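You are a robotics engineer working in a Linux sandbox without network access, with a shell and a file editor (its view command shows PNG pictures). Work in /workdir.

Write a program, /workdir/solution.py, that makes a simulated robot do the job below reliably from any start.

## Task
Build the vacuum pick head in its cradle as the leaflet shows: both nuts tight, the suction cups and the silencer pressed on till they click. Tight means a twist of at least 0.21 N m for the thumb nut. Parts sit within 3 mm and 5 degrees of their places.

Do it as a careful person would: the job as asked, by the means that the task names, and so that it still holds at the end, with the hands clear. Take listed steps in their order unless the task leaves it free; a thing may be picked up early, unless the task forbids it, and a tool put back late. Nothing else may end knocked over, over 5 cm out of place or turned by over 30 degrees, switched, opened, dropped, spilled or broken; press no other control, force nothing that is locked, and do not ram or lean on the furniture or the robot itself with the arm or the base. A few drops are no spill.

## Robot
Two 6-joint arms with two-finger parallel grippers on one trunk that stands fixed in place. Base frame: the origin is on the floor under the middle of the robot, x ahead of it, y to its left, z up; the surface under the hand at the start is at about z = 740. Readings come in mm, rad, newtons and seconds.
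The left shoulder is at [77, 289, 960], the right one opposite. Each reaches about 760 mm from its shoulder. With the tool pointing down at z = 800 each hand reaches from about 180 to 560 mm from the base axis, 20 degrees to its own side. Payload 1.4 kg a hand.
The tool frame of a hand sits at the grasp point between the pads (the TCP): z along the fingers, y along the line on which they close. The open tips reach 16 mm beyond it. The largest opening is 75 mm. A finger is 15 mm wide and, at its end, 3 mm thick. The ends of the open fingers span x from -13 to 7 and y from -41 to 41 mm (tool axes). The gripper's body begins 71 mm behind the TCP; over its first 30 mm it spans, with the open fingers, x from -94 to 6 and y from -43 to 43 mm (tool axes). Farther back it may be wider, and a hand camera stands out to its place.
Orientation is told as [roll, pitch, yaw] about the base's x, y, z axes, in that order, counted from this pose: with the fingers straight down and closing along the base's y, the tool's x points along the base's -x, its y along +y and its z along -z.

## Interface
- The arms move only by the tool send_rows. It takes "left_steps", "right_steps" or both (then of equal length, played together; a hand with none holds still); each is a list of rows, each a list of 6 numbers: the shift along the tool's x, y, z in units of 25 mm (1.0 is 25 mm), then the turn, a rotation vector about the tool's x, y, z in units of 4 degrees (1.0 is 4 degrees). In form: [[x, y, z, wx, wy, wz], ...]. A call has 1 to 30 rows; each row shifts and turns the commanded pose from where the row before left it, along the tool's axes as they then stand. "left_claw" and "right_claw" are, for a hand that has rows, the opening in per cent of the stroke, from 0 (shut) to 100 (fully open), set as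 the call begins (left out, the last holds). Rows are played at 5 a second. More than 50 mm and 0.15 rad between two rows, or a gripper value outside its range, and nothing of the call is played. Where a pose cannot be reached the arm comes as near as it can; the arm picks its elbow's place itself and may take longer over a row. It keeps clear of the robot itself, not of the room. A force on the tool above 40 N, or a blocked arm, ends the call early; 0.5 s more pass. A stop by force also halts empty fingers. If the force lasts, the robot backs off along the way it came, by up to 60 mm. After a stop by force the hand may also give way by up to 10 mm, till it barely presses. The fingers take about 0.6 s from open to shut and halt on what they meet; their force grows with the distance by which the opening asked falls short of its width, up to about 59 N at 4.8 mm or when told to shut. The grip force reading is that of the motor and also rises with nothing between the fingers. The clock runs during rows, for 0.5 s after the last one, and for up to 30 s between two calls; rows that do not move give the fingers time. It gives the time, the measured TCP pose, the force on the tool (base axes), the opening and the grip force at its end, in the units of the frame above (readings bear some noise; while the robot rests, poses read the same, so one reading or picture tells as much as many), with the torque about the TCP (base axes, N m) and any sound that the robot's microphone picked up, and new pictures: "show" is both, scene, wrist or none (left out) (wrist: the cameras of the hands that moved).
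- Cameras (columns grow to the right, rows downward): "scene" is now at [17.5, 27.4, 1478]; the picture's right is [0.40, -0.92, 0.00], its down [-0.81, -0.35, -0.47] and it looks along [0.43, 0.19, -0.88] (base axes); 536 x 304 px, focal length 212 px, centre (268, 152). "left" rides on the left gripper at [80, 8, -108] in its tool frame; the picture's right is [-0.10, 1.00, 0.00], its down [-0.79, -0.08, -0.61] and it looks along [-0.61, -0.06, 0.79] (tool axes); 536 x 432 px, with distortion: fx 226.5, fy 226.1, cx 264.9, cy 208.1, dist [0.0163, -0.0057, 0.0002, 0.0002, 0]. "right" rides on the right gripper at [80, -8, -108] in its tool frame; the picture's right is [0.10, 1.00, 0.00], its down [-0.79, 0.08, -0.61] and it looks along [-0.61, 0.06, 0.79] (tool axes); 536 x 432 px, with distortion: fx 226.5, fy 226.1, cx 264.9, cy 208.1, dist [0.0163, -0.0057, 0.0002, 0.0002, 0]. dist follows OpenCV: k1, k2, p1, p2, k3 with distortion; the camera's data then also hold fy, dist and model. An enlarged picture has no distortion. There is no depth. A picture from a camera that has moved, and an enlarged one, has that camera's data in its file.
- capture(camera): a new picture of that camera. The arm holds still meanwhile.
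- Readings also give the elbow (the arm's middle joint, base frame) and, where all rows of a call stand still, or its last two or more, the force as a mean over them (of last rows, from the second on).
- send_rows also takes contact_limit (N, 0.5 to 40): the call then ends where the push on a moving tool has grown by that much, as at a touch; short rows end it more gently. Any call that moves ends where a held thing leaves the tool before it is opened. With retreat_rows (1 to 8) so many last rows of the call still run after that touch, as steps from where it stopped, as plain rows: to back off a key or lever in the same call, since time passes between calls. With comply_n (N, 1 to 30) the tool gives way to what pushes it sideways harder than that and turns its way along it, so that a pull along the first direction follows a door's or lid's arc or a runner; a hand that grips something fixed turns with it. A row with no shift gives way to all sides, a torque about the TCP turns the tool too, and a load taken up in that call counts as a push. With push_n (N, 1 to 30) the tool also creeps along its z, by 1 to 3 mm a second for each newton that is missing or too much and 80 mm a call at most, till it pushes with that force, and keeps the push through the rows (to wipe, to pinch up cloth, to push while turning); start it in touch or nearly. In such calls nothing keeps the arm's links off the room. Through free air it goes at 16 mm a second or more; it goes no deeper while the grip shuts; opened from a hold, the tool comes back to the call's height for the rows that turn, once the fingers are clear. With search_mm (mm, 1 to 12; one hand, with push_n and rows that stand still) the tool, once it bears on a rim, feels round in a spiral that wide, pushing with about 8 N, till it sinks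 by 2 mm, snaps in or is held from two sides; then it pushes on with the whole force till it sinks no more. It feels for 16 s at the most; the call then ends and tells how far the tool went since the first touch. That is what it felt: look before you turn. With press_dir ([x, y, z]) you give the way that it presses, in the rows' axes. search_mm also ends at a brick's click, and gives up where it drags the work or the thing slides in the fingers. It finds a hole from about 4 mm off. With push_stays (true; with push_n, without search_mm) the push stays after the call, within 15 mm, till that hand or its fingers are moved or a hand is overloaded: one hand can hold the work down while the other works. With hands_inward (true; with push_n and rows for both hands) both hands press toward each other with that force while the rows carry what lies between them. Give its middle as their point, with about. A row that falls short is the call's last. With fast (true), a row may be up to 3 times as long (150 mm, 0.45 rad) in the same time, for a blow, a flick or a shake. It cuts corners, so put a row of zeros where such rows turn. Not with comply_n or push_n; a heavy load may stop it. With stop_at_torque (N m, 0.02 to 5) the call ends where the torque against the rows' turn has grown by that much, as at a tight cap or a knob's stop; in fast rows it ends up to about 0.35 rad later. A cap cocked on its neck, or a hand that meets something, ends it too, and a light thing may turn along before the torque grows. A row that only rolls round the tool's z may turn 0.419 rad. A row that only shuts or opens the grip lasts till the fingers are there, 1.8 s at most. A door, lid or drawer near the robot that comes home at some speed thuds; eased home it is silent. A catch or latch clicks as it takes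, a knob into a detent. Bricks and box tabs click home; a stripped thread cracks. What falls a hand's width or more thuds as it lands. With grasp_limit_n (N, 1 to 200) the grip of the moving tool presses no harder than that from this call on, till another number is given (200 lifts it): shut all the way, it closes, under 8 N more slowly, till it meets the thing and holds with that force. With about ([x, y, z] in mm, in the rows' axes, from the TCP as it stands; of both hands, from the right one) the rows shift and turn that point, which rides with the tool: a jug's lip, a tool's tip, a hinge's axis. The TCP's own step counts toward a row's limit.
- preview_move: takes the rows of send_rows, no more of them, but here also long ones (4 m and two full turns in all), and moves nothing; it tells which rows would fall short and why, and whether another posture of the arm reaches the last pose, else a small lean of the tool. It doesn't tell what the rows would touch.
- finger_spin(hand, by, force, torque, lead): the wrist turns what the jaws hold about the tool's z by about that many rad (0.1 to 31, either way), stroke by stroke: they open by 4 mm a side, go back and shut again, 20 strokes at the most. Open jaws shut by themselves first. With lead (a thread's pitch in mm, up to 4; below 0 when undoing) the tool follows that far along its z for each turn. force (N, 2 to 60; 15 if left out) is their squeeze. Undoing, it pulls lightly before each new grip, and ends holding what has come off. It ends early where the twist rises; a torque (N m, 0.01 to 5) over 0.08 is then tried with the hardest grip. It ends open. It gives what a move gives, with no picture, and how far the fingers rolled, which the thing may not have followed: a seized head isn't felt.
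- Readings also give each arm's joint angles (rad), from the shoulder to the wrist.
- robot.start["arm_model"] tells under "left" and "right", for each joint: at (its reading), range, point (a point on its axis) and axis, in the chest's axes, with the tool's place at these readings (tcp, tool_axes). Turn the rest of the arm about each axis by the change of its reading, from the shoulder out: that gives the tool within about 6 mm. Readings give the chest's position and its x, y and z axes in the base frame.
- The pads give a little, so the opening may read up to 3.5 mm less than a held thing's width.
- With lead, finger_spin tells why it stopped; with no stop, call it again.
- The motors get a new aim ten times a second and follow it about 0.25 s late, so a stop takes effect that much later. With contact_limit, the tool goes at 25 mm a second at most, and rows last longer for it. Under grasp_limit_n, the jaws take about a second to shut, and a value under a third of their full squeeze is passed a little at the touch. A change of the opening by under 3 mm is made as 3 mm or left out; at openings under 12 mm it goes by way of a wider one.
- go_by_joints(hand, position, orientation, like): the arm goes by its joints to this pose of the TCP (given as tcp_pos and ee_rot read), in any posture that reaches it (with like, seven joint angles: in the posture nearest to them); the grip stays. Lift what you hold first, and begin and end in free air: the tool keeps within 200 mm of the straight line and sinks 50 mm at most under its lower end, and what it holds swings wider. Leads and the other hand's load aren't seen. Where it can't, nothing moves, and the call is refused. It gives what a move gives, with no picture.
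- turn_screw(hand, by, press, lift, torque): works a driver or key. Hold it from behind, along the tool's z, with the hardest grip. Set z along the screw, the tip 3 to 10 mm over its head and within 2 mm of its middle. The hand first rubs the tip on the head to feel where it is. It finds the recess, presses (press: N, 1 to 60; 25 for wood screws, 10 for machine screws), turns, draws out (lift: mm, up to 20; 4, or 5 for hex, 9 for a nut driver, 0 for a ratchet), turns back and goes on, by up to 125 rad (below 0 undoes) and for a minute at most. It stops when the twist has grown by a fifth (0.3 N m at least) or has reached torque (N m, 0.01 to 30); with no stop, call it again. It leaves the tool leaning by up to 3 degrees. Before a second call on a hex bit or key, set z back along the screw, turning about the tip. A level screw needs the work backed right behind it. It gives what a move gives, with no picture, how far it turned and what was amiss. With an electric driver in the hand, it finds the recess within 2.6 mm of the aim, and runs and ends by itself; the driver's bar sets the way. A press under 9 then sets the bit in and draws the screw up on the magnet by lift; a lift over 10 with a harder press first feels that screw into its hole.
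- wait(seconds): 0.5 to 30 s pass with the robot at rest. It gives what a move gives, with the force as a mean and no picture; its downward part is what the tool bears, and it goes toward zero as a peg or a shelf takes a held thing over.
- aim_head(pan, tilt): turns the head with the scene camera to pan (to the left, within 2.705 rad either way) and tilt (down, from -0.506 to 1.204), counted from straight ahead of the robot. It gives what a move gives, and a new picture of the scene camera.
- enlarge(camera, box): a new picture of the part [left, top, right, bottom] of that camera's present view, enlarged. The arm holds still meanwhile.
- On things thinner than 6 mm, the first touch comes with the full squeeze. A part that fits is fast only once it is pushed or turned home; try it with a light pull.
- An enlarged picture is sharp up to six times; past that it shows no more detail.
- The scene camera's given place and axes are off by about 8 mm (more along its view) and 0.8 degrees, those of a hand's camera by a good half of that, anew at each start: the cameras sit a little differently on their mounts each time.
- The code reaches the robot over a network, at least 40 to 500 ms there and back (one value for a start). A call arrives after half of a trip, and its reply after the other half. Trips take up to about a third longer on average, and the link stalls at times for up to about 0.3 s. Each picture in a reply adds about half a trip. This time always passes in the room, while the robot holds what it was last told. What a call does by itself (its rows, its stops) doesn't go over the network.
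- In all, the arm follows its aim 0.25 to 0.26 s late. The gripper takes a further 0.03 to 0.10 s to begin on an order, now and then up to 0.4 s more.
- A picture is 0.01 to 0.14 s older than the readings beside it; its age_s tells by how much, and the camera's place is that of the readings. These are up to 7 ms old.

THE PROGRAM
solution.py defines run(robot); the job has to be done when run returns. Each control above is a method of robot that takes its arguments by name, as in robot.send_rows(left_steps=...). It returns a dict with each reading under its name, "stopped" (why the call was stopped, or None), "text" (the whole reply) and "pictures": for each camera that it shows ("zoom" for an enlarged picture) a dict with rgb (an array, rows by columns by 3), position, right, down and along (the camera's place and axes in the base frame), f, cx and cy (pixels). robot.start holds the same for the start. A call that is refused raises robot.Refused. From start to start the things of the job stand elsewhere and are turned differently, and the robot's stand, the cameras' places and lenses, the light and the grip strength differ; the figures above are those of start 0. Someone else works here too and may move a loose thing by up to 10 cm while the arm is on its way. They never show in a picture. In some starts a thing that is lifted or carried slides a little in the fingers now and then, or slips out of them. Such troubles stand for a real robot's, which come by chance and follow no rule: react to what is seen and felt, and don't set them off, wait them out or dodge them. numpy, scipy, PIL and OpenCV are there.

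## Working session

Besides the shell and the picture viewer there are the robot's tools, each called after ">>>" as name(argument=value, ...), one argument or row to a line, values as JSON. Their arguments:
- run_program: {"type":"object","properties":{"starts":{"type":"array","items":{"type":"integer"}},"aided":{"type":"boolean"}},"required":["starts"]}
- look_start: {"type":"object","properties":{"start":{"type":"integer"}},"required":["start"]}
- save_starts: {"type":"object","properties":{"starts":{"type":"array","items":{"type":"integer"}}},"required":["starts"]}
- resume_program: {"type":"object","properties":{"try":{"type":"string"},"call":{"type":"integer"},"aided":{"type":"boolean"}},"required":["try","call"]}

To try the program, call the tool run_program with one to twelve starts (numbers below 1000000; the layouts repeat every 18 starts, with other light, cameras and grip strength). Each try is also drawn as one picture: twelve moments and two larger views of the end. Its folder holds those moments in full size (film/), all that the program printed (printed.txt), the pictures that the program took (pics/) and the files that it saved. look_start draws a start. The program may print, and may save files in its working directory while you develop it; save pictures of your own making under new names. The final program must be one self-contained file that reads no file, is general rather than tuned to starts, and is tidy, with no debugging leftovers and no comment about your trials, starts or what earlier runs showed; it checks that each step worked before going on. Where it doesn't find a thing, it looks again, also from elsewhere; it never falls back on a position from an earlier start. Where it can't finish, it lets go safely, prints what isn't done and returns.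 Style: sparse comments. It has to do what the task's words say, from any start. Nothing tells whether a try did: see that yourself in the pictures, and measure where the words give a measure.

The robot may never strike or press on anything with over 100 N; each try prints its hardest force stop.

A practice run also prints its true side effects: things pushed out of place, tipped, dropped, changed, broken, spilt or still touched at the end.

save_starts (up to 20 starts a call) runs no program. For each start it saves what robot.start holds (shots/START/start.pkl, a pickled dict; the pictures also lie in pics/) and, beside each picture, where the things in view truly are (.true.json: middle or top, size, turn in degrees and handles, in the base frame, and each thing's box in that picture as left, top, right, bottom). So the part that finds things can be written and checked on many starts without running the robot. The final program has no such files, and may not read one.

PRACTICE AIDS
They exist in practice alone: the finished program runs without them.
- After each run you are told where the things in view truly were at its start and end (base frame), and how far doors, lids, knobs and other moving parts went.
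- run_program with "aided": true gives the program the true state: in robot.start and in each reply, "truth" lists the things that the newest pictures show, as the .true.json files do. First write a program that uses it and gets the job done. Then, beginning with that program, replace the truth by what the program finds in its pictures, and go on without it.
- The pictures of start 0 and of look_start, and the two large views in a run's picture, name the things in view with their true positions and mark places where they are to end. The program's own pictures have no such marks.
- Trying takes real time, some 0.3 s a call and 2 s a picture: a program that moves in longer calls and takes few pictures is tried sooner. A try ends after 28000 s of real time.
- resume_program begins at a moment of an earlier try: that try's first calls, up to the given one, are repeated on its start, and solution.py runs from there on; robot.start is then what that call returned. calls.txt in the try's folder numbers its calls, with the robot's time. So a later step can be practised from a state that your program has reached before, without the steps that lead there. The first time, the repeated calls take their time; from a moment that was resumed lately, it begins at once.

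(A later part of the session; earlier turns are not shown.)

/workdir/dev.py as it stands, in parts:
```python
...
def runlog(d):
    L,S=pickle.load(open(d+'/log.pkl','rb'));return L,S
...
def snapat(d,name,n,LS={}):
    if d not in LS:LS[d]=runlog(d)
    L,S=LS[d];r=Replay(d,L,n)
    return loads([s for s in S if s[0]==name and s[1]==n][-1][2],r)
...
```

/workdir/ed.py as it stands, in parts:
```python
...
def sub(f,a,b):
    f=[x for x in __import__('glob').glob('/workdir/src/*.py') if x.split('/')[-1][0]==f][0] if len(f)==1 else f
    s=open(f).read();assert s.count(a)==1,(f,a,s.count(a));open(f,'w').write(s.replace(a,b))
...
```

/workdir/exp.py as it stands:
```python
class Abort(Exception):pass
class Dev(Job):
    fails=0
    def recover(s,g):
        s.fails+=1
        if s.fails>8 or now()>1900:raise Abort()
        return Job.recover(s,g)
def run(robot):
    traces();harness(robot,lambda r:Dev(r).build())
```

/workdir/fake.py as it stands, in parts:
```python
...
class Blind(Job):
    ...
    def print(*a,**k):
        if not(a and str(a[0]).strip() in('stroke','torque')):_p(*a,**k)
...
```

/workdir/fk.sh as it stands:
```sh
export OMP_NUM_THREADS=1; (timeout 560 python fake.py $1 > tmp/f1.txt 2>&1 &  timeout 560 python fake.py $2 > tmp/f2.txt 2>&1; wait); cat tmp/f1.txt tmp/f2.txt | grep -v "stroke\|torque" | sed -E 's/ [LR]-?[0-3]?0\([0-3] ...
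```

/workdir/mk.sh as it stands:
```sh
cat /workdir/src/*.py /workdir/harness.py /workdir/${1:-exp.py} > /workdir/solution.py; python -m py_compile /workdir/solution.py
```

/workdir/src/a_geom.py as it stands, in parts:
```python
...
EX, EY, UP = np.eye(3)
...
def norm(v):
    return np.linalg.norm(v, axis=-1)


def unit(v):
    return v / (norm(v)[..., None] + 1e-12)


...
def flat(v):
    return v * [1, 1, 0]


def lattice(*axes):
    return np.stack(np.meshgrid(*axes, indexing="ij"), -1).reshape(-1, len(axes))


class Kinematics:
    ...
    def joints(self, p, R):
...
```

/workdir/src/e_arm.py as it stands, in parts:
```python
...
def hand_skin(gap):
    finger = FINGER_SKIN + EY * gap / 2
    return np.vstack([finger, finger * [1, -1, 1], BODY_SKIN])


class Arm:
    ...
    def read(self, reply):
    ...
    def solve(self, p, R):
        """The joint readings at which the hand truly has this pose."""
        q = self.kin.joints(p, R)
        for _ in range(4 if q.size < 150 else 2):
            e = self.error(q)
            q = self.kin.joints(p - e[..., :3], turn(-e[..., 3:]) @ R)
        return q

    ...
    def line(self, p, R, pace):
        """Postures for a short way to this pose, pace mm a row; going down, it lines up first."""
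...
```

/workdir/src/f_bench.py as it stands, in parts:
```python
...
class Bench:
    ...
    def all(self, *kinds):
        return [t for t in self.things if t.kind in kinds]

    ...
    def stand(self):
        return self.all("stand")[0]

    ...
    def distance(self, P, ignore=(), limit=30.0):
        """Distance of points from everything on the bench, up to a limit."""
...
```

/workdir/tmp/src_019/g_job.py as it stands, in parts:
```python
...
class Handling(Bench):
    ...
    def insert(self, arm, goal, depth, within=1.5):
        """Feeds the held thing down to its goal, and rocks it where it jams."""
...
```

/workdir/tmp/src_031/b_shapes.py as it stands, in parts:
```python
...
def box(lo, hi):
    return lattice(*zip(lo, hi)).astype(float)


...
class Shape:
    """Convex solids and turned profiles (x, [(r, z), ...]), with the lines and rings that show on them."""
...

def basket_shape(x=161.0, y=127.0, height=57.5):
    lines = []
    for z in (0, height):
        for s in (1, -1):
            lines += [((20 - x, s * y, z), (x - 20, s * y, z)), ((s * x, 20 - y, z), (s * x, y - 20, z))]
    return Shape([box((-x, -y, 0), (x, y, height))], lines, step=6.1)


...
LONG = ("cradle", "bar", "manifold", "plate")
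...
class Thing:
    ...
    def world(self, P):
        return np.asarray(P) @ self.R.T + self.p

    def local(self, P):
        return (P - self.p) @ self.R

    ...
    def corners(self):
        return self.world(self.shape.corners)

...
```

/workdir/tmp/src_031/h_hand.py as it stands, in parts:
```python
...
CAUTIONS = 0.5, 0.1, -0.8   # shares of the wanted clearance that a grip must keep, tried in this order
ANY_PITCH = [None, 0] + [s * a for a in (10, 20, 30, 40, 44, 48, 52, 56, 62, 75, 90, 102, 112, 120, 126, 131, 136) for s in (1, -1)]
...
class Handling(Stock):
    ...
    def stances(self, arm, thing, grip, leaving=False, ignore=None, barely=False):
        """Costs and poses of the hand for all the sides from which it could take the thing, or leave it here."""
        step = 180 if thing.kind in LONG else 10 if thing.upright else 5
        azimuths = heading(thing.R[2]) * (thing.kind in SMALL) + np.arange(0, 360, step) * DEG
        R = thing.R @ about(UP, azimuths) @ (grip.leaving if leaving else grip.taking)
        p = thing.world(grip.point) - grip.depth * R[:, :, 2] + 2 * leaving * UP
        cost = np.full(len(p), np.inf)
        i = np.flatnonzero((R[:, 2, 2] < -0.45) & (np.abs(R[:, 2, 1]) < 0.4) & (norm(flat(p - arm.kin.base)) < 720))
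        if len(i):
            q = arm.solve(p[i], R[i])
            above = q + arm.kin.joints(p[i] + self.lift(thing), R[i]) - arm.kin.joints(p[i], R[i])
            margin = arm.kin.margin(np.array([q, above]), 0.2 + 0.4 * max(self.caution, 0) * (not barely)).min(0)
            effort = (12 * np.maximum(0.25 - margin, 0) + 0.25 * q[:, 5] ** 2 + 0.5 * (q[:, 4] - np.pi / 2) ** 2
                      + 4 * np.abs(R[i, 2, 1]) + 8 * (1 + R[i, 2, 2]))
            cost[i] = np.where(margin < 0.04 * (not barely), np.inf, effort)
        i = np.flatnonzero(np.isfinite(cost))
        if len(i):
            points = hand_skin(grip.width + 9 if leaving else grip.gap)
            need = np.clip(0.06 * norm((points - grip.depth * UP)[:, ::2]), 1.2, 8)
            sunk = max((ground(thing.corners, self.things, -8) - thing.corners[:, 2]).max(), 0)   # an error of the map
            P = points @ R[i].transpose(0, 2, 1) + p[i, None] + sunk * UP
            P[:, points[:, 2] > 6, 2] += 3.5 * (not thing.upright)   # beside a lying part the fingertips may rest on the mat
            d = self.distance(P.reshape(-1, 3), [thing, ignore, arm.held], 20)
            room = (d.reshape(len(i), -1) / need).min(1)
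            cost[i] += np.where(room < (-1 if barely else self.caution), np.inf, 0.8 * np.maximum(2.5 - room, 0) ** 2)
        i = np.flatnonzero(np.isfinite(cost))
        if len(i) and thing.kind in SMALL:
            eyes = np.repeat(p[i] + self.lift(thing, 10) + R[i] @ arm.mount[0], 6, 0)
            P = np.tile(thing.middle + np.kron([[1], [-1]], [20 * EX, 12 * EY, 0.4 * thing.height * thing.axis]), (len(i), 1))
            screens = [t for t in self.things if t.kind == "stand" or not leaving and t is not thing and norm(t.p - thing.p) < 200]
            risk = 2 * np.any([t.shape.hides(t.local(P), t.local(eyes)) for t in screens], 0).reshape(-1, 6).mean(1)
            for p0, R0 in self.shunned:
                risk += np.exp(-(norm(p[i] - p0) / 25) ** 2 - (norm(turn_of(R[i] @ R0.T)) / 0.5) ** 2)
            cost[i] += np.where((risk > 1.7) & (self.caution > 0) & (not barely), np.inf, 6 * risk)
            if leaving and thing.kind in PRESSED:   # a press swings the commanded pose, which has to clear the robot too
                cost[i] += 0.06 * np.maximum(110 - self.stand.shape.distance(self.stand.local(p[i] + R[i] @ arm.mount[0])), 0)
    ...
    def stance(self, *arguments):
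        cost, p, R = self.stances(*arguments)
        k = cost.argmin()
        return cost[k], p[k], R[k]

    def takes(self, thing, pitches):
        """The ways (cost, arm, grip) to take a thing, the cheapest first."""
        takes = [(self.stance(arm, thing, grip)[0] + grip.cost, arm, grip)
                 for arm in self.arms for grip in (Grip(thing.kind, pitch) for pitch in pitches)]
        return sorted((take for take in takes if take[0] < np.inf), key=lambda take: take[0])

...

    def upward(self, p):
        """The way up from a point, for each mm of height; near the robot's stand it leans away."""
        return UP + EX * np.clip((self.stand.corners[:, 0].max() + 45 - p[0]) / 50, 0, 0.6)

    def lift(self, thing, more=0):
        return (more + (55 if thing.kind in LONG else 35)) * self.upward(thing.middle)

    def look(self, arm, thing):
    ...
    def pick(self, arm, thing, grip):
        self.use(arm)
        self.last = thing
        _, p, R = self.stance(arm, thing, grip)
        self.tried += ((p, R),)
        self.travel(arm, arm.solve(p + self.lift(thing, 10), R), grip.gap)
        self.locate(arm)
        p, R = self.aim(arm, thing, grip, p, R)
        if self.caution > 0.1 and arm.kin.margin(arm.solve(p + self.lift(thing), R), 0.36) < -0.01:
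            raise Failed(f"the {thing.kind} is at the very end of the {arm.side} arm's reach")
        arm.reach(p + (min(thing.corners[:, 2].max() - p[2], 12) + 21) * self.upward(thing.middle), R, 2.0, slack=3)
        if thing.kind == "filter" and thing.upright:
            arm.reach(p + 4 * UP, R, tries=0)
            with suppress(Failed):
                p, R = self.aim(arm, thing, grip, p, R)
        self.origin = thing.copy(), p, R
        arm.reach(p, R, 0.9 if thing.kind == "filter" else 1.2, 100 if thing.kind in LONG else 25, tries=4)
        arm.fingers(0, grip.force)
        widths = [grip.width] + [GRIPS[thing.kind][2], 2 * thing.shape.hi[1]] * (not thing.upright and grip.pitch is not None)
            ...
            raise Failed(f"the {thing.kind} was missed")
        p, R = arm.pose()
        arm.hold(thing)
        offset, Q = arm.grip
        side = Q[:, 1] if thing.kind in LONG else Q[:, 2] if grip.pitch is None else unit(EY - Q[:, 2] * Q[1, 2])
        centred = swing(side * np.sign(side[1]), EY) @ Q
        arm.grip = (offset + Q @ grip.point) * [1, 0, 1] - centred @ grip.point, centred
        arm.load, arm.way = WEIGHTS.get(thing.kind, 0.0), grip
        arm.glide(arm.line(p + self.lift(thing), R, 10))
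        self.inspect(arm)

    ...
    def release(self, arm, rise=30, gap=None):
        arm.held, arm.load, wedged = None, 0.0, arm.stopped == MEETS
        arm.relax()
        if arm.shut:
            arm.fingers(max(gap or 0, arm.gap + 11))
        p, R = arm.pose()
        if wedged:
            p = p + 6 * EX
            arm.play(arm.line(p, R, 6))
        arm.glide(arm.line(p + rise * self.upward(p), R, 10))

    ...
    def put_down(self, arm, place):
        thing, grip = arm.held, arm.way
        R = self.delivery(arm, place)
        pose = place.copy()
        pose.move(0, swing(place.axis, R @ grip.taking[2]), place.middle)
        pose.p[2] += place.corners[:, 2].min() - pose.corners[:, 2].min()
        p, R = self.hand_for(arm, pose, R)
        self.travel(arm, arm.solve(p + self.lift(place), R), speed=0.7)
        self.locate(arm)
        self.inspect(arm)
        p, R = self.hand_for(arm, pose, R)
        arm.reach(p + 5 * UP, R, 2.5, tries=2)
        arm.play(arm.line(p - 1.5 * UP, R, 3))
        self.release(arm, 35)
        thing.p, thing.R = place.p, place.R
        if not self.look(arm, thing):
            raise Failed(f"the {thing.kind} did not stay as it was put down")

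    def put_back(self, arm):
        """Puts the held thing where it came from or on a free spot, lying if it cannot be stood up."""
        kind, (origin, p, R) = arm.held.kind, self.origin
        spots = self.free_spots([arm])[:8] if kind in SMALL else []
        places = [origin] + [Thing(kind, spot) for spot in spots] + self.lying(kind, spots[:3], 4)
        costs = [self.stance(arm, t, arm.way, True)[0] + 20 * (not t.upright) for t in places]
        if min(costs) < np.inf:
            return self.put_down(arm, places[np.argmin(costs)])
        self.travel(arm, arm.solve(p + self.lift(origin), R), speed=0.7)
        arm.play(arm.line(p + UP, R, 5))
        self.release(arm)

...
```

View /workdir/tmp/a.png

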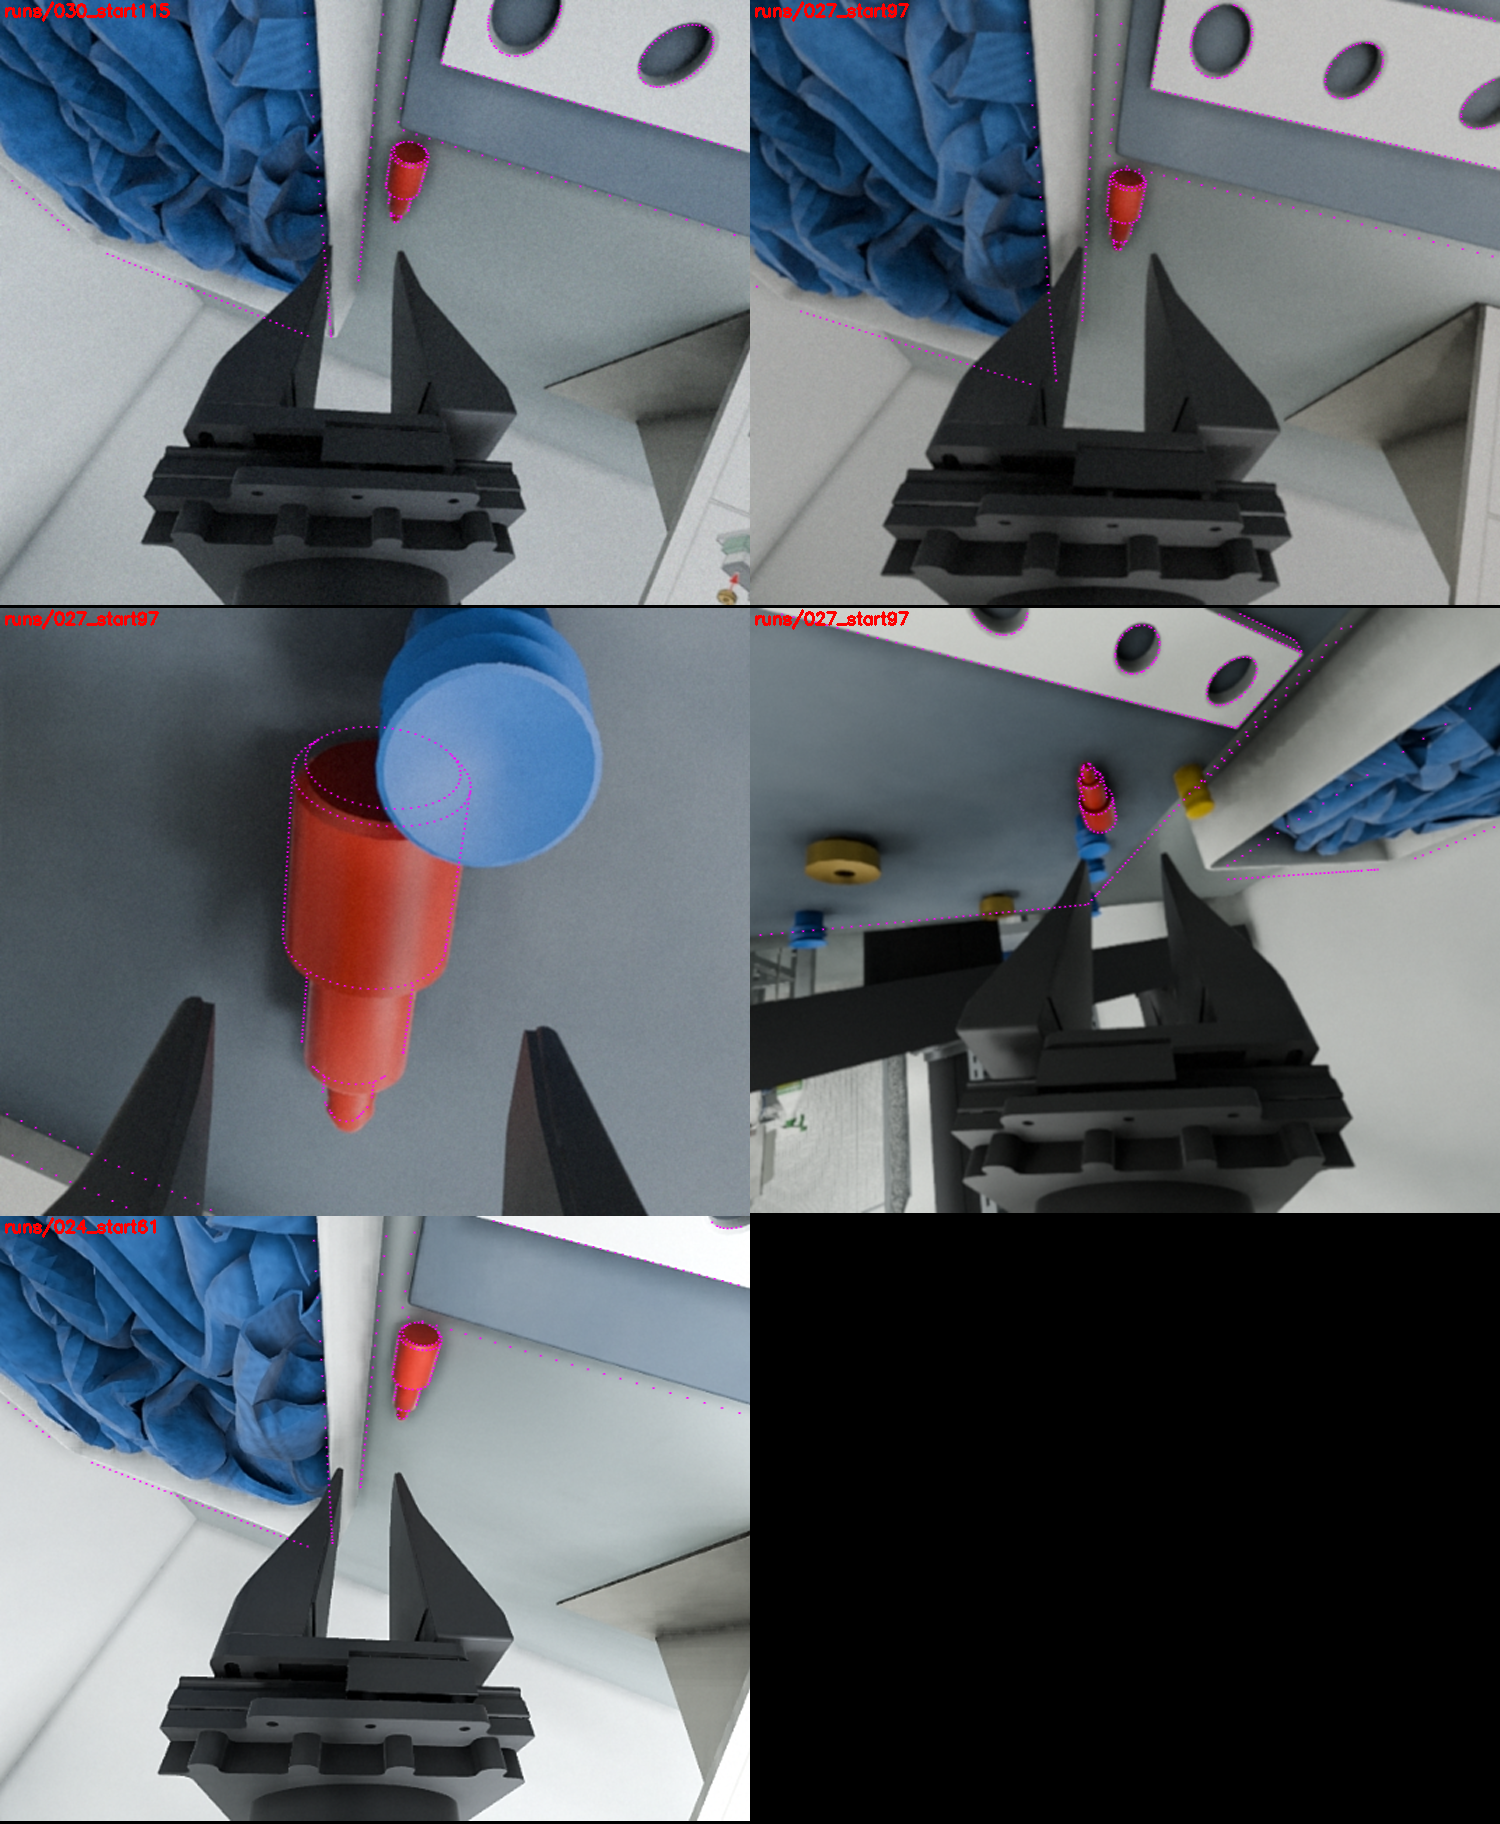

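```bash
cd /workdir && cat > tmp/e_final2.py <<'EOF'
import sys; sys.path.insert(0,'.')
from ed import *
sub('b', '''def basket_shape(x=161.0, y=127.0, height=57.5):''', '''def basket_shape(x=161.0, y=127.0, height=57.5, rim=2.0):''')
sub('b', '''    return Shape([box((-x, -y, 0), (x, y, height))], lines, step=6.1)''',
 '''    solid = np.vstack([lattice([-x - w, x + w], [-y - w, y + w], [z]) for w, z in ((0, 0), (rim, height))])
    return Shape([solid], lines, step=6.1)''')
sub('h', '''    def upward(self, p):
        """The way up from a point, for each mm of height; near the robot's stand it leans away."""
        return UP + EX * np.clip((self.stand.corners[:, 0].max() + 45 - p[0]) / 50, 0, 0.6)

    def lift(self, thing, more=0):
        return (more + (55 if thing.kind in LONG else 35)) * self.upward(thing.middle)
''', '''    def upward(self, p, R):
        """The hand's way up from a point, for each mm of height: between its fingers, and away from the basket and the stand."""
        way, side = UP, R[..., 1]
        for basket in self.all("basket"):
            away = flat(p - basket.world(np.clip(basket.local(p), basket.shape.lo, basket.shape.hi)))
            way = way + unit(away) * np.clip((35 - norm(away)) / 60, 0, 0.35)
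        way = way - side * (side * way).sum(-1, keepdims=True)
        return way / np.maximum(way[..., 2:], 0.7) + EX * np.clip((self.stand.corners[:, 0].max() + 45 - p[0]) / 50, 0, 0.6)

    def lift(self, thing, R, more=0):
        return (more + (55 if thing.kind in LONG else 35)) * self.upward(thing.middle, R)
''')
sub('h', 'arm.kin.joints(p[i] + self.lift(thing), R[i])', 'arm.kin.joints(p[i] + self.lift(thing, R[i]), R[i])')
sub('h', 'p[i] + self.lift(thing, 10) + R[i]', 'p[i] + self.lift(thing, R[i], 10) + R[i]')
sub('h', 'arm.solve(p + self.lift(thing, 10), R)', 'arm.solve(p + self.lift(thing, R, 10), R)')
sub('h', 'arm.solve(p + self.lift(thing), R), 0.36)', 'arm.solve(p + self.lift(thing, R), R), 0.36)')
sub('h', 'self.upward(thing.middle), R, 2.0', 'self.upward(thing.middle, R), R, 2.0')
sub('h', 'arm.line(p + self.lift(thing), R, 10)', 'arm.line(p + self.lift(thing, R), R, 10)')
sub('h', 'rise * self.upward(p), R, 10', 'rise * self.upward(p, R), R, 10')
sub('h', 'self.lift(place), R)', 'self.lift(place, R), R)')
sub('h', 'self.lift(origin), R)', 'self.lift(origin, R), R)')
EOF
python tmp/e_final2.py; grep -n "upward(\|\.lift(" src/*.py | cut -c1-170; sed -n 1,60p src/a_geom.py; sed -n 75,105p src/b_shapes.py
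```

```text
src/h_hand.py:60:            above = q + arm.kin.joints(p[i] + self.lift(thing, R[i]), R[i]) - arm.kin.joints(p[i], R[i])
src/h_hand.py:77:            eyes = np.repeat(p[i] + self.lift(thing, R[i], 10) + R[i] @ arm.mount[0], 6, 0)
src/h_hand.py:110:    def upward(self, p, R):
src/h_hand.py:120:        return (more + (55 if thing.kind in LONG else 35)) * self.upward(thing.middle, R)
src/h_hand.py:181:        self.travel(arm, arm.solve(p + self.lift(thing, R, 10), R), grip.gap)
src/h_hand.py:184:        if self.caution > 0.1 and arm.kin.margin(arm.solve(p + self.lift(thing, R), R), 0.36) < -0.01:
src/h_hand.py:186:        arm.reach(p + (min(thing.corners[:, 2].max() - p[2], 12) + 21) * self.upward(thing.middle, R), R, 2.0, slack=3)
src/h_hand.py:204:        arm.glide(arm.line(p + self.lift(thing, R), R, 10))
src/h_hand.py:234:        arm.glide(arm.line(p + rise * self.upward(p, R), R, 10))
src/h_hand.py:259:        self.travel(arm, arm.solve(p + self.lift(place, R), R), speed=0.7)
src/h_hand.py:278:        self.travel(arm, arm.solve(p + self.lift(origin, R), R), speed=0.7)
"""Builds the vacuum pick head in its cradle. Lengths are in mm, angles in rad."""
from contextlib import suppress
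from itertools import islice

import cv2
import numpy as np
from scipy.linalg import block_diag
from scipy.spatial import ConvexHull
from scipy.spatial.transform import Rotation

EX, EY, UP = np.eye(3)
DOWNWARD = np.diag([-1.0, 1.0, -1.0])
DEG = np.pi / 180


# ---------------------------------------------------------------- geometry

def norm(v):
    return np.linalg.norm(v, axis=-1)


def unit(v):
    return v / (norm(v)[..., None] + 1e-12)


def turn(w):
    return Rotation.from_rotvec(w).as_matrix()


def about(axis, angle):
    return turn(np.multiply.outer(angle, axis))


def turn_of(R):
    return Rotation.from_matrix(R).as_rotvec()


def swing(a, b):
    """The shortest rotation that takes direction a to direction b."""
    w = np.cross(a, b)
    return turn(unit(w) * np.arctan2(norm(w), np.dot(a, b)))


def heading(v):
    return np.arctan2(v[..., 1], v[..., 0])


def flat(v):
    return v * [1, 1, 0]


def lattice(*axes):
    return np.stack(np.meshgrid(*axes, indexing="ij"), -1).reshape(-1, len(axes))


class Kinematics:
    """Closed-form kinematics of one arm, for arrays of poses; the right arm mirrors the left."""
    BASE = np.array([60.0, 300.0, 960.0])
    WRIST = np.array([-44.0, 0.0, -166.3])
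    REST = np.array([[1.0, 0, 0], [0, 0, -1], [0, 1, 0]])
        P, D = P[i], D[i]
        for planes in self.planes:
            rate = D @ planes[:, :3].T
            t = -(P @ planes[:, :3].T + planes[:, 3] + 0.1) / rate
            t = np.array([np.where(rate < 0, t, 0.6).max(1), np.where(rate > 0, t, 1e9).min(1)])
            x, y, _ = np.moveaxis(P + t[..., None] * D, -1, 0)[..., None]
            hidden[i] |= (t[1] > t[0]) & ~(np.hypot(x - self.bores[:, 0], y) < self.bores[:, 1]).all(0).any(1)
        if len(self.cones):
            x, r0, z0, r1, z1 = self.cones.T
            (px, py, pz), (dx, dy, dz) = P.T[:, :, None], D.T[:, :, None]
            a, b, k = (z0 - pz) / dz, (z1 - pz) / dz, (r1 - r0) / (z1 - z0)
            t0, t1 = np.maximum(np.minimum(a, b), 0.3), np.maximum(a, b)
            r, dr, px = r0 - 0.05 + k * (pz - z0), k * dz, px - x
            A, B, C = dx * dx + dy * dy - dr * dr, px * dx + py * dy - r * dr, px * px + py * py - r * r
            for t in (t0, t1, np.clip(-B / A, t0, t1)):
                hidden[i] |= ((t1 > t0) & (A * t * t + 2 * B * t + C < 0)).any(1)
        return hidden

    def distance(self, P):
        d = [(P @ planes[:, :3].T + planes[:, 3]).max(-1) for planes in self.planes]
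        for x, r0, z0, r1, z1 in self.cones:
            side = np.hypot(P[..., 0] - x, P[..., 1]) - max(r0, r1)
            d.append(np.maximum(side, np.maximum(z0 - P[..., 2], P[..., 2] - z1)))
        return np.min(d, 0)


def turned(profile, rings, bores=(), domes=()):
    return Shape(lathes=[(0, profile)], rings=[(0, *profile[i]) for i in rings] + [(0, *b) for b in bores],
                 domes=[profile[i] for i in domes])
```

```bash
cd /workdir && cat > t93.py <<'EOF'
from dev import *
for d in ['runs/030_start115','runs/027_start97','runs/024_start61']:
    L,S=runlog(d)
    for nm,n,_ in S:
        if nm!='next_move':continue
        job,a,k=snapat(d,nm,n)
        t=a[0]
        if t.kind=='cartridge' and t.p[1]<-80 and t.p[0]>480:
          for dy in (0,-2,-4):
            job,a,k=snapat(d,nm,n);t=a[0];t.p[1]+=dy;job.shunned=()
            for job.caution in CAUTIONS:
                tk=job.takes(t,ANY_PITCH)
                if tk:break
            b=job.all('basket')[0]
            print(d,dy,job.caution,[(round(c,1),x.side[0],g.pitch) for c,x,g in tk[:6]])
            if not tk: continue
            c,arm,g=tk[0];_,p,R=job.stance(arm,t,g)
            P=hand_skin(g.gap)@R.T+p
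            print('   lean',R[2,1].round(2),'up',job.upward(t.middle,R),'room',[b.shape.distance(b.local(P+h*job.upward(t.middle,R))).min().round(1) for h in (0,10,25,45)],flush=True)
EOF
export OMP_NUM_THREADS=1; timeout 570 python t93.py | sed 's/np.float64//g'
```

```text
runs/030_start115 0 0.1 [((6.6), 'r', 112), ((7.8), 'r', 102)]
   lean -0.34 up [-0.004  0.364  1.   ] room [(-0.2), (4.4), (12.0), (18.9)]
runs/030_start115 -2 -0.8 [((9.7), 'r', 102), ((9.8), 'r', 112)]
   lean -0.34 up [-0.004  0.364  1.   ] room [(-0.6), (4.4), (10.3), (16.9)]
runs/030_start115 -4 -0.8 []
runs/027_start97 0 0.5 [((6.0), 'r', 112)]
   lean -0.34 up [-0.002  0.364  1.   ] room [(-0.6), (4.9), (12.6), (19.8)]
runs/027_start97 -2 -0.8 [((8.4), 'r', 112), ((8.5), 'r', 102), ((10.3), 'r', 120), ((11.9), 'l', 120)]
   lean -0.34 up [-0.002  0.364  1.   ] room [(-1.7), (3.3), (10.9), (17.8)]
runs/027_start97 -4 -0.8 [((12.1), 'r', 102)]
   lean -0.34 up [-0.002  0.364  1.   ] room [(-1.7), (3.3), (9.3), (15.8)]
runs/027_start97 0 0.5 [((6.0), 'r', 112)]
   lean -0.34 up [-0.002  0.364  1.   ] room [(-0.6), (4.9), (12.6), (19.8)]
runs/027_start97 -2 -0.8 [((8.4), 'r', 112), ((8.5), 'r', 102), ((10.3), 'r', 120), ((11.9), 'l', 120)]
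   lean -0.34 up [-0.002  0.364  1.   ] room [(-1.7), (3.3), (10.9), (17.8)]
runs/027_start97 -4 -0.8 [((12.1), 'r', 102)]
   lean -0.34 up [-0.002  0.364  1.   ] room [(-1.7), (3.3), (9.3), (15.8)]
runs/027_start97 0 0.5 [((6.0), 'r', 112)]
   lean -0.34 up [-0.002  0.364  1.   ] room [(-0.6), (4.9), (12.6), (19.8)]
runs/027_start97 -2 -0.8 [((8.4), 'r', 112), ((8.5), 'r', 102), ((10.3), 'r', 120), ((11.9), 'l', 120)]
   lean -0.34 up [-0.002  0.364  1.   ] room [(-1.7), (3.3), (10.9), (17.8)]
runs/027_start97 -4 -0.8 [((12.1), 'r', 102)]
   lean -0.34 up [-0.002  0.364  1.   ] room [(-1.7), (3.3), (9.3), (15.8)]
runs/027_start97 0 0.1 [((7.0), 'r', 112), ((8.1), 'r', 102)]
   lean -0.34 up [-0.003  0.364  1.   ] room [(-0.8), (4.2), (11.7), (18.8)]
runs/027_start97 -2 -0.8 [((9.8), 'r', 112), ((10.2), 'r', 102)]
   lean -0.34 up [-0.003  0.364  1.   ] room [(-1.6), (2.2), (9.7), (16.8)]
runs/027_start97 -4 -0.8 []
runs/027_start97 0 0.1 [((7.0), 'r', 112), ((8.1), 'r', 102)]
   lean -0.34 up [-0.003  0.364  1.   ] room [(-0.8), (4.2), (11.7), (18.8)]
runs/027_start97 -2 -0.8 [((9.8), 'r', 112), ((10.2), 'r', 102)]
   lean -0.34 up [-0.003  0.364  1.   ] room [(-1.6), (2.2), (9.7), (16.8)]
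runs/027_start97 -4 -0.8 []
runs/027_start97 0 0.1 [((7.0), 'r', 112), ((8.1), 'r', 102)]
   lean -0.34 up [-0.003  0.364  1.   ] room [(-0.8), (4.2), (11.7), (18.8)]
runs/027_start97 -2 -0.8 [((9.8), 'r', 112), ((10.2), 'r', 102)]
   lean -0.34 up [-0.003  0.364  1.   ] room [(-1.6), (2.2), (9.7), (16.8)]
runs/027_start97 -4 -0.8 []
runs/024_start61 0 0.1 [((7.1), 'r', 112)]
   lean -0.34 up [-0.     0.364  1.   ] room [(0.4), (4.1), (11.6), (18.6)]
runs/024_start61 -2 -0.8 [((9.9), 'r', 112), ((10.3), 'r', 102)]
   lean -0.34 up [-0.     0.364  1.   ] room [(-1.6), (3.5), (10.0), (16.6)]
runs/024_start61 -4 -0.8 []
runs/024_start61 0 0.1 [((7.1), 'r', 112)]
   lean -0.34 up [-0.     0.364  1.   ] room [(0.4), (4.1), (11.6), (18.6)]
runs/024_start61 -2 -0.8 [((9.9), 'r', 112), ((10.3), 'r', 102)]
   lean -0.34 up [-0.     0.364  1.   ] room [(-1.6), (3.5), (10.0), (16.6)]
runs/024_start61 -4 -0.8 []
```

```bash
cd /workdir && sh fk.sh "7 0 1 2 3 4 5 6 8" "9 10 11 12 13 14 15 16 17" | grep -v "nut is tight"
```

```text
7  | bar | man | fil | ste L75(5) >[338,120]ly(0) L62(4) >[338,-60](7) | car R112(10)* >[366,-108]ly(0) L-52(6)* >[266,24](6)* | pla | nut sw6 sw13 | sil L-20(4) | cup sim 967 cpu 76
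0  | bar | man | fil | ste | car > | pla | nut sw13 sw13 | sil | cup sim 903 cpu 12
1  | bar | man | fil > > | ste R40(2) > > R44(3) > | car | pla | nut sw13 > sw8 | sil | cup > > sim 1159 cpu 33
2  | bar | man | fil | ste | car > | pla | nut sw13 sw13 | sil > | cup sim 944 cpu 16
3  | bar | man | fil > > > | ste > L30(4) > R40(2) > > | car > | pla | nut sw8 > sw13 | sil > | cup > sim 1289 cpu 38
4  | bar | man | fil > > | ste > > R-48(5) >[362,-84](3) | car | pla | nut sw8 sw13 | sil L-20(4) | cup L-20(4) sim 1086 cpu 24
5  | bar | man | fil > > | ste L40(9) > R44(4) > R52(5) >[422,12](3) | car R131(5) >[354,-96]ly(2) L-52(5) >[410,-144](6) L-20(4) | pla | nut sw13 > sw7 | sil > | cup R40(2) > > sim 1264 cpu 56
6  | bar | man | fil > > > | ste R40(2) > > new | car > | pla | nut sw13 sw8 | sil > | cup L-20(4) > sim 1197 cpu 31
8  | bar | man | fil > | ste > L90(7)* >[314,57]ly(0) R-44(3)* >[518,24](3)* | car | pla | nut sw13 sw13 | sil | cup > > sim 1138 cpu 61
9  | bar | man | fil | ste | car L-20(4) | pla | nut sw13 sw13 | sil | cup sim 859 cpu 11
10  | bar | man | fil L0(4) L-48(8)* >* | ste L112(2) >[266,0]ly(1) R-48(5) >[326,-48](3) | car > | pla | nut sw12 sw13 | sil | cup L-20(4) L-20(4) > sim 1115 cpu 57
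11  | bar | man | fil > > > > | ste R52(4) >[422,0](3) R40(2) > R48(5) > | car | pla | nut sw13 sw5 | sil > | cup > > > > sim 1291 cpu 46
12  | bar | man | fil | ste > | car R-44(4) > | pla | nut sw12 > sw13 | sil | cup > sim 1014 cpu 23
13  | bar | man | fil > > > | ste > R44(3) > > > | car R126(3) >[362,-168]ly(1) R62(5) >[338,24](5) | pla | nut sw7 > sw13 | sil > | cup > > sim 1341 cpu 70
14  | bar | man | fil | ste | car | pla | nut new sw13 new sw13 | sil | cup sim 896 cpu 11
15  | bar | man | fil | ste R90(2) >[326,-285]ly(0) R-90(0) >[230,108]ly(0) R-44(5) > L-48(6) >[434,60](4) | car | pla | nut sw13 new sw13 | sil | cup sim 1030 cpu 83
16  | bar | man | fil | ste | car > | pla | nut sw13 sw13 | sil | cup sim 916 cpu 14
17  | bar | man | fil | ste R48(4) > R-90(1) >[419,-72]ly(0) L-48(3) >[242,168](3) | car | pla | nut sw13 sw12 | sil | cup sim 1001 cpu 53
```

```bash
cd /workdir && cp tmp/src_031/b_shapes.py src/b_shapes.py && python - <<'EOF'
from ed import *
sub('h','(np.abs(R[:, 2, 1]) < 0.4)','(np.abs(R[:, 2, 1]) < 0.45)')
EOF
sed -i 's/for dy in (0,-2,-4)/for dy in (3,0,-3,-6)/' t93.py; python - <<'EOF'
s=open('/workdir/t93.py').read()
s+="          break\n"
open('/workdir/t93.py','w').write(s)
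EOF
export OMP_NUM_THREADS=1; timeout 570 python t93.py | sed 's/np.float64//g'
```

```text
runs/030_start115 3 0.5 [((4.1), 'r', 112), ((5.4), 'r', 120), ((6.7), 'r', 102), ((7.8), 'l', 120)]
   lean -0.34 up [-0.004  0.364  1.   ] room [(3.5), (9.2), (16.4), (23.7)]
runs/030_start115 0 0.5 [((5.4), 'r', 112)]
   lean -0.34 up [-0.004  0.364  1.   ] room [(1.3), (6.5), (13.5), (20.7)]
runs/030_start115 -3 0.1 [((7.3), 'r', 112), ((7.9), 'r', 120), ((8.6), 'l', 120), ((8.6), 'r', 102)]
   lean -0.42 up [-0.005  0.466  1.   ] room [(1.5), (6.1), (13.1), (22.5)]
runs/030_start115 -6 -0.8 []
runs/027_start97 3 0.5 [((4.4), 'r', 112), ((5.3), 'r', 120), ((7.8), 'l', 120)]
   lean -0.34 up [-0.002  0.364  1.   ] room [(3.4), (8.9), (16.3), (24.6)]
runs/027_start97 0 0.5 [((5.2), 'r', 112)]
   lean -0.34 up [-0.002  0.364  1.   ] room [(1.4), (7.1), (14.3), (21.6)]
runs/027_start97 -3 0.1 [((6.9), 'r', 112), ((7.9), 'r', 120), ((8.7), 'l', 120)]
   lean -0.34 up [-0.002  0.364  1.   ] room [(-0.8), (4.4), (11.3), (18.6)]
runs/027_start97 -6 -0.8 [((10.6), 'r', 112), ((11.2), 'r', 120), ((11.7), 'l', 126), ((11.7), 'r', 126), ((11.9), 'l', 120), ((12.4), 'r', 102)]
   lean -0.42 up [-0.003  0.466  1.   ] room [(-0.7), (4.0), (11.0), (20.3)]
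runs/024_start61 3 0.5 [((4.6), 'r', 112), ((5.7), 'r', 120)]
   lean -0.34 up [-0.     0.364  1.   ] room [(3.2), (8.9), (16.2), (23.4)]
runs/024_start61 0 0.5 [((6.0), 'r', 112)]
   lean -0.34 up [-0.     0.364  1.   ] room [(1.1), (6.2), (13.2), (20.4)]
runs/024_start61 -3 0.1 [((7.3), 'r', 112), ((7.9), 'r', 120), ((9.1), 'r', 102), ((9.3), 'l', 120)]
   lean -0.42 up [-0.     0.466  1.   ] room [(1.2), (5.8), (12.8), (22.1)]
runs/024_start61 -6 -0.8 []
```

```bash
cd /workdir && cat src/*.py > solution.py && python lint.py && awk 'length>132{print FILENAME": "FNR": "$0}' src/*.py; sh fk.sh "7 10" "15 8" | grep -v "nut is tight"; rm -rf tmp/src_032; cp -r src tmp/src_032; sh mk.sh; tail -5 solution.py
```

```text
undefined set()
once []
attrs set()
7  | bar | man | fil | ste L75(5) >[338,120]ly(0) L62(4) >[338,-60](7) | car R112(6)* >[366,-108]ly(0) L-52(6)* >[266,24](6)* | pla | nut sw6 sw13 | sil L-20(4) | cup sim 967 cpu 69
10  | bar | man | fil L0(4) L-48(7)* >* | ste L112(2) >[266,0]ly(1) R-48(5) >[326,-48](3) | car > | pla | nut sw12 sw13 | sil | cup L-20(4) L-20(4) > sim 1115 cpu 59
15  | bar | man | fil | ste R90(2) >[326,-285]ly(0) R-90(0) >[230,108]ly(0) R-44(5) > L-48(6) >[434,60](4) | car | pla | nut sw13 new sw13 | sil | cup sim 1030 cpu 83
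8  | bar | man | fil > | ste > L90(7)* >[314,57]ly(0) R-44(3)* >[518,24](3)* | car | pla | nut sw13 sw13 | sil | cup > > sim 1138 cpu 60
        s.fails+=1
        if s.fails>8 or now()>1900:raise Abort()
        return Job.recover(s,g)
def run(robot):
    traces();harness(robot,lambda r:Dev(r).build())
```

```bash
cd /workdir && sed -i 's/now()>1900/now()>2600/' exp.py && sh mk.sh && python -m py_compile solution.py && echo ok
```

```text
ok
```

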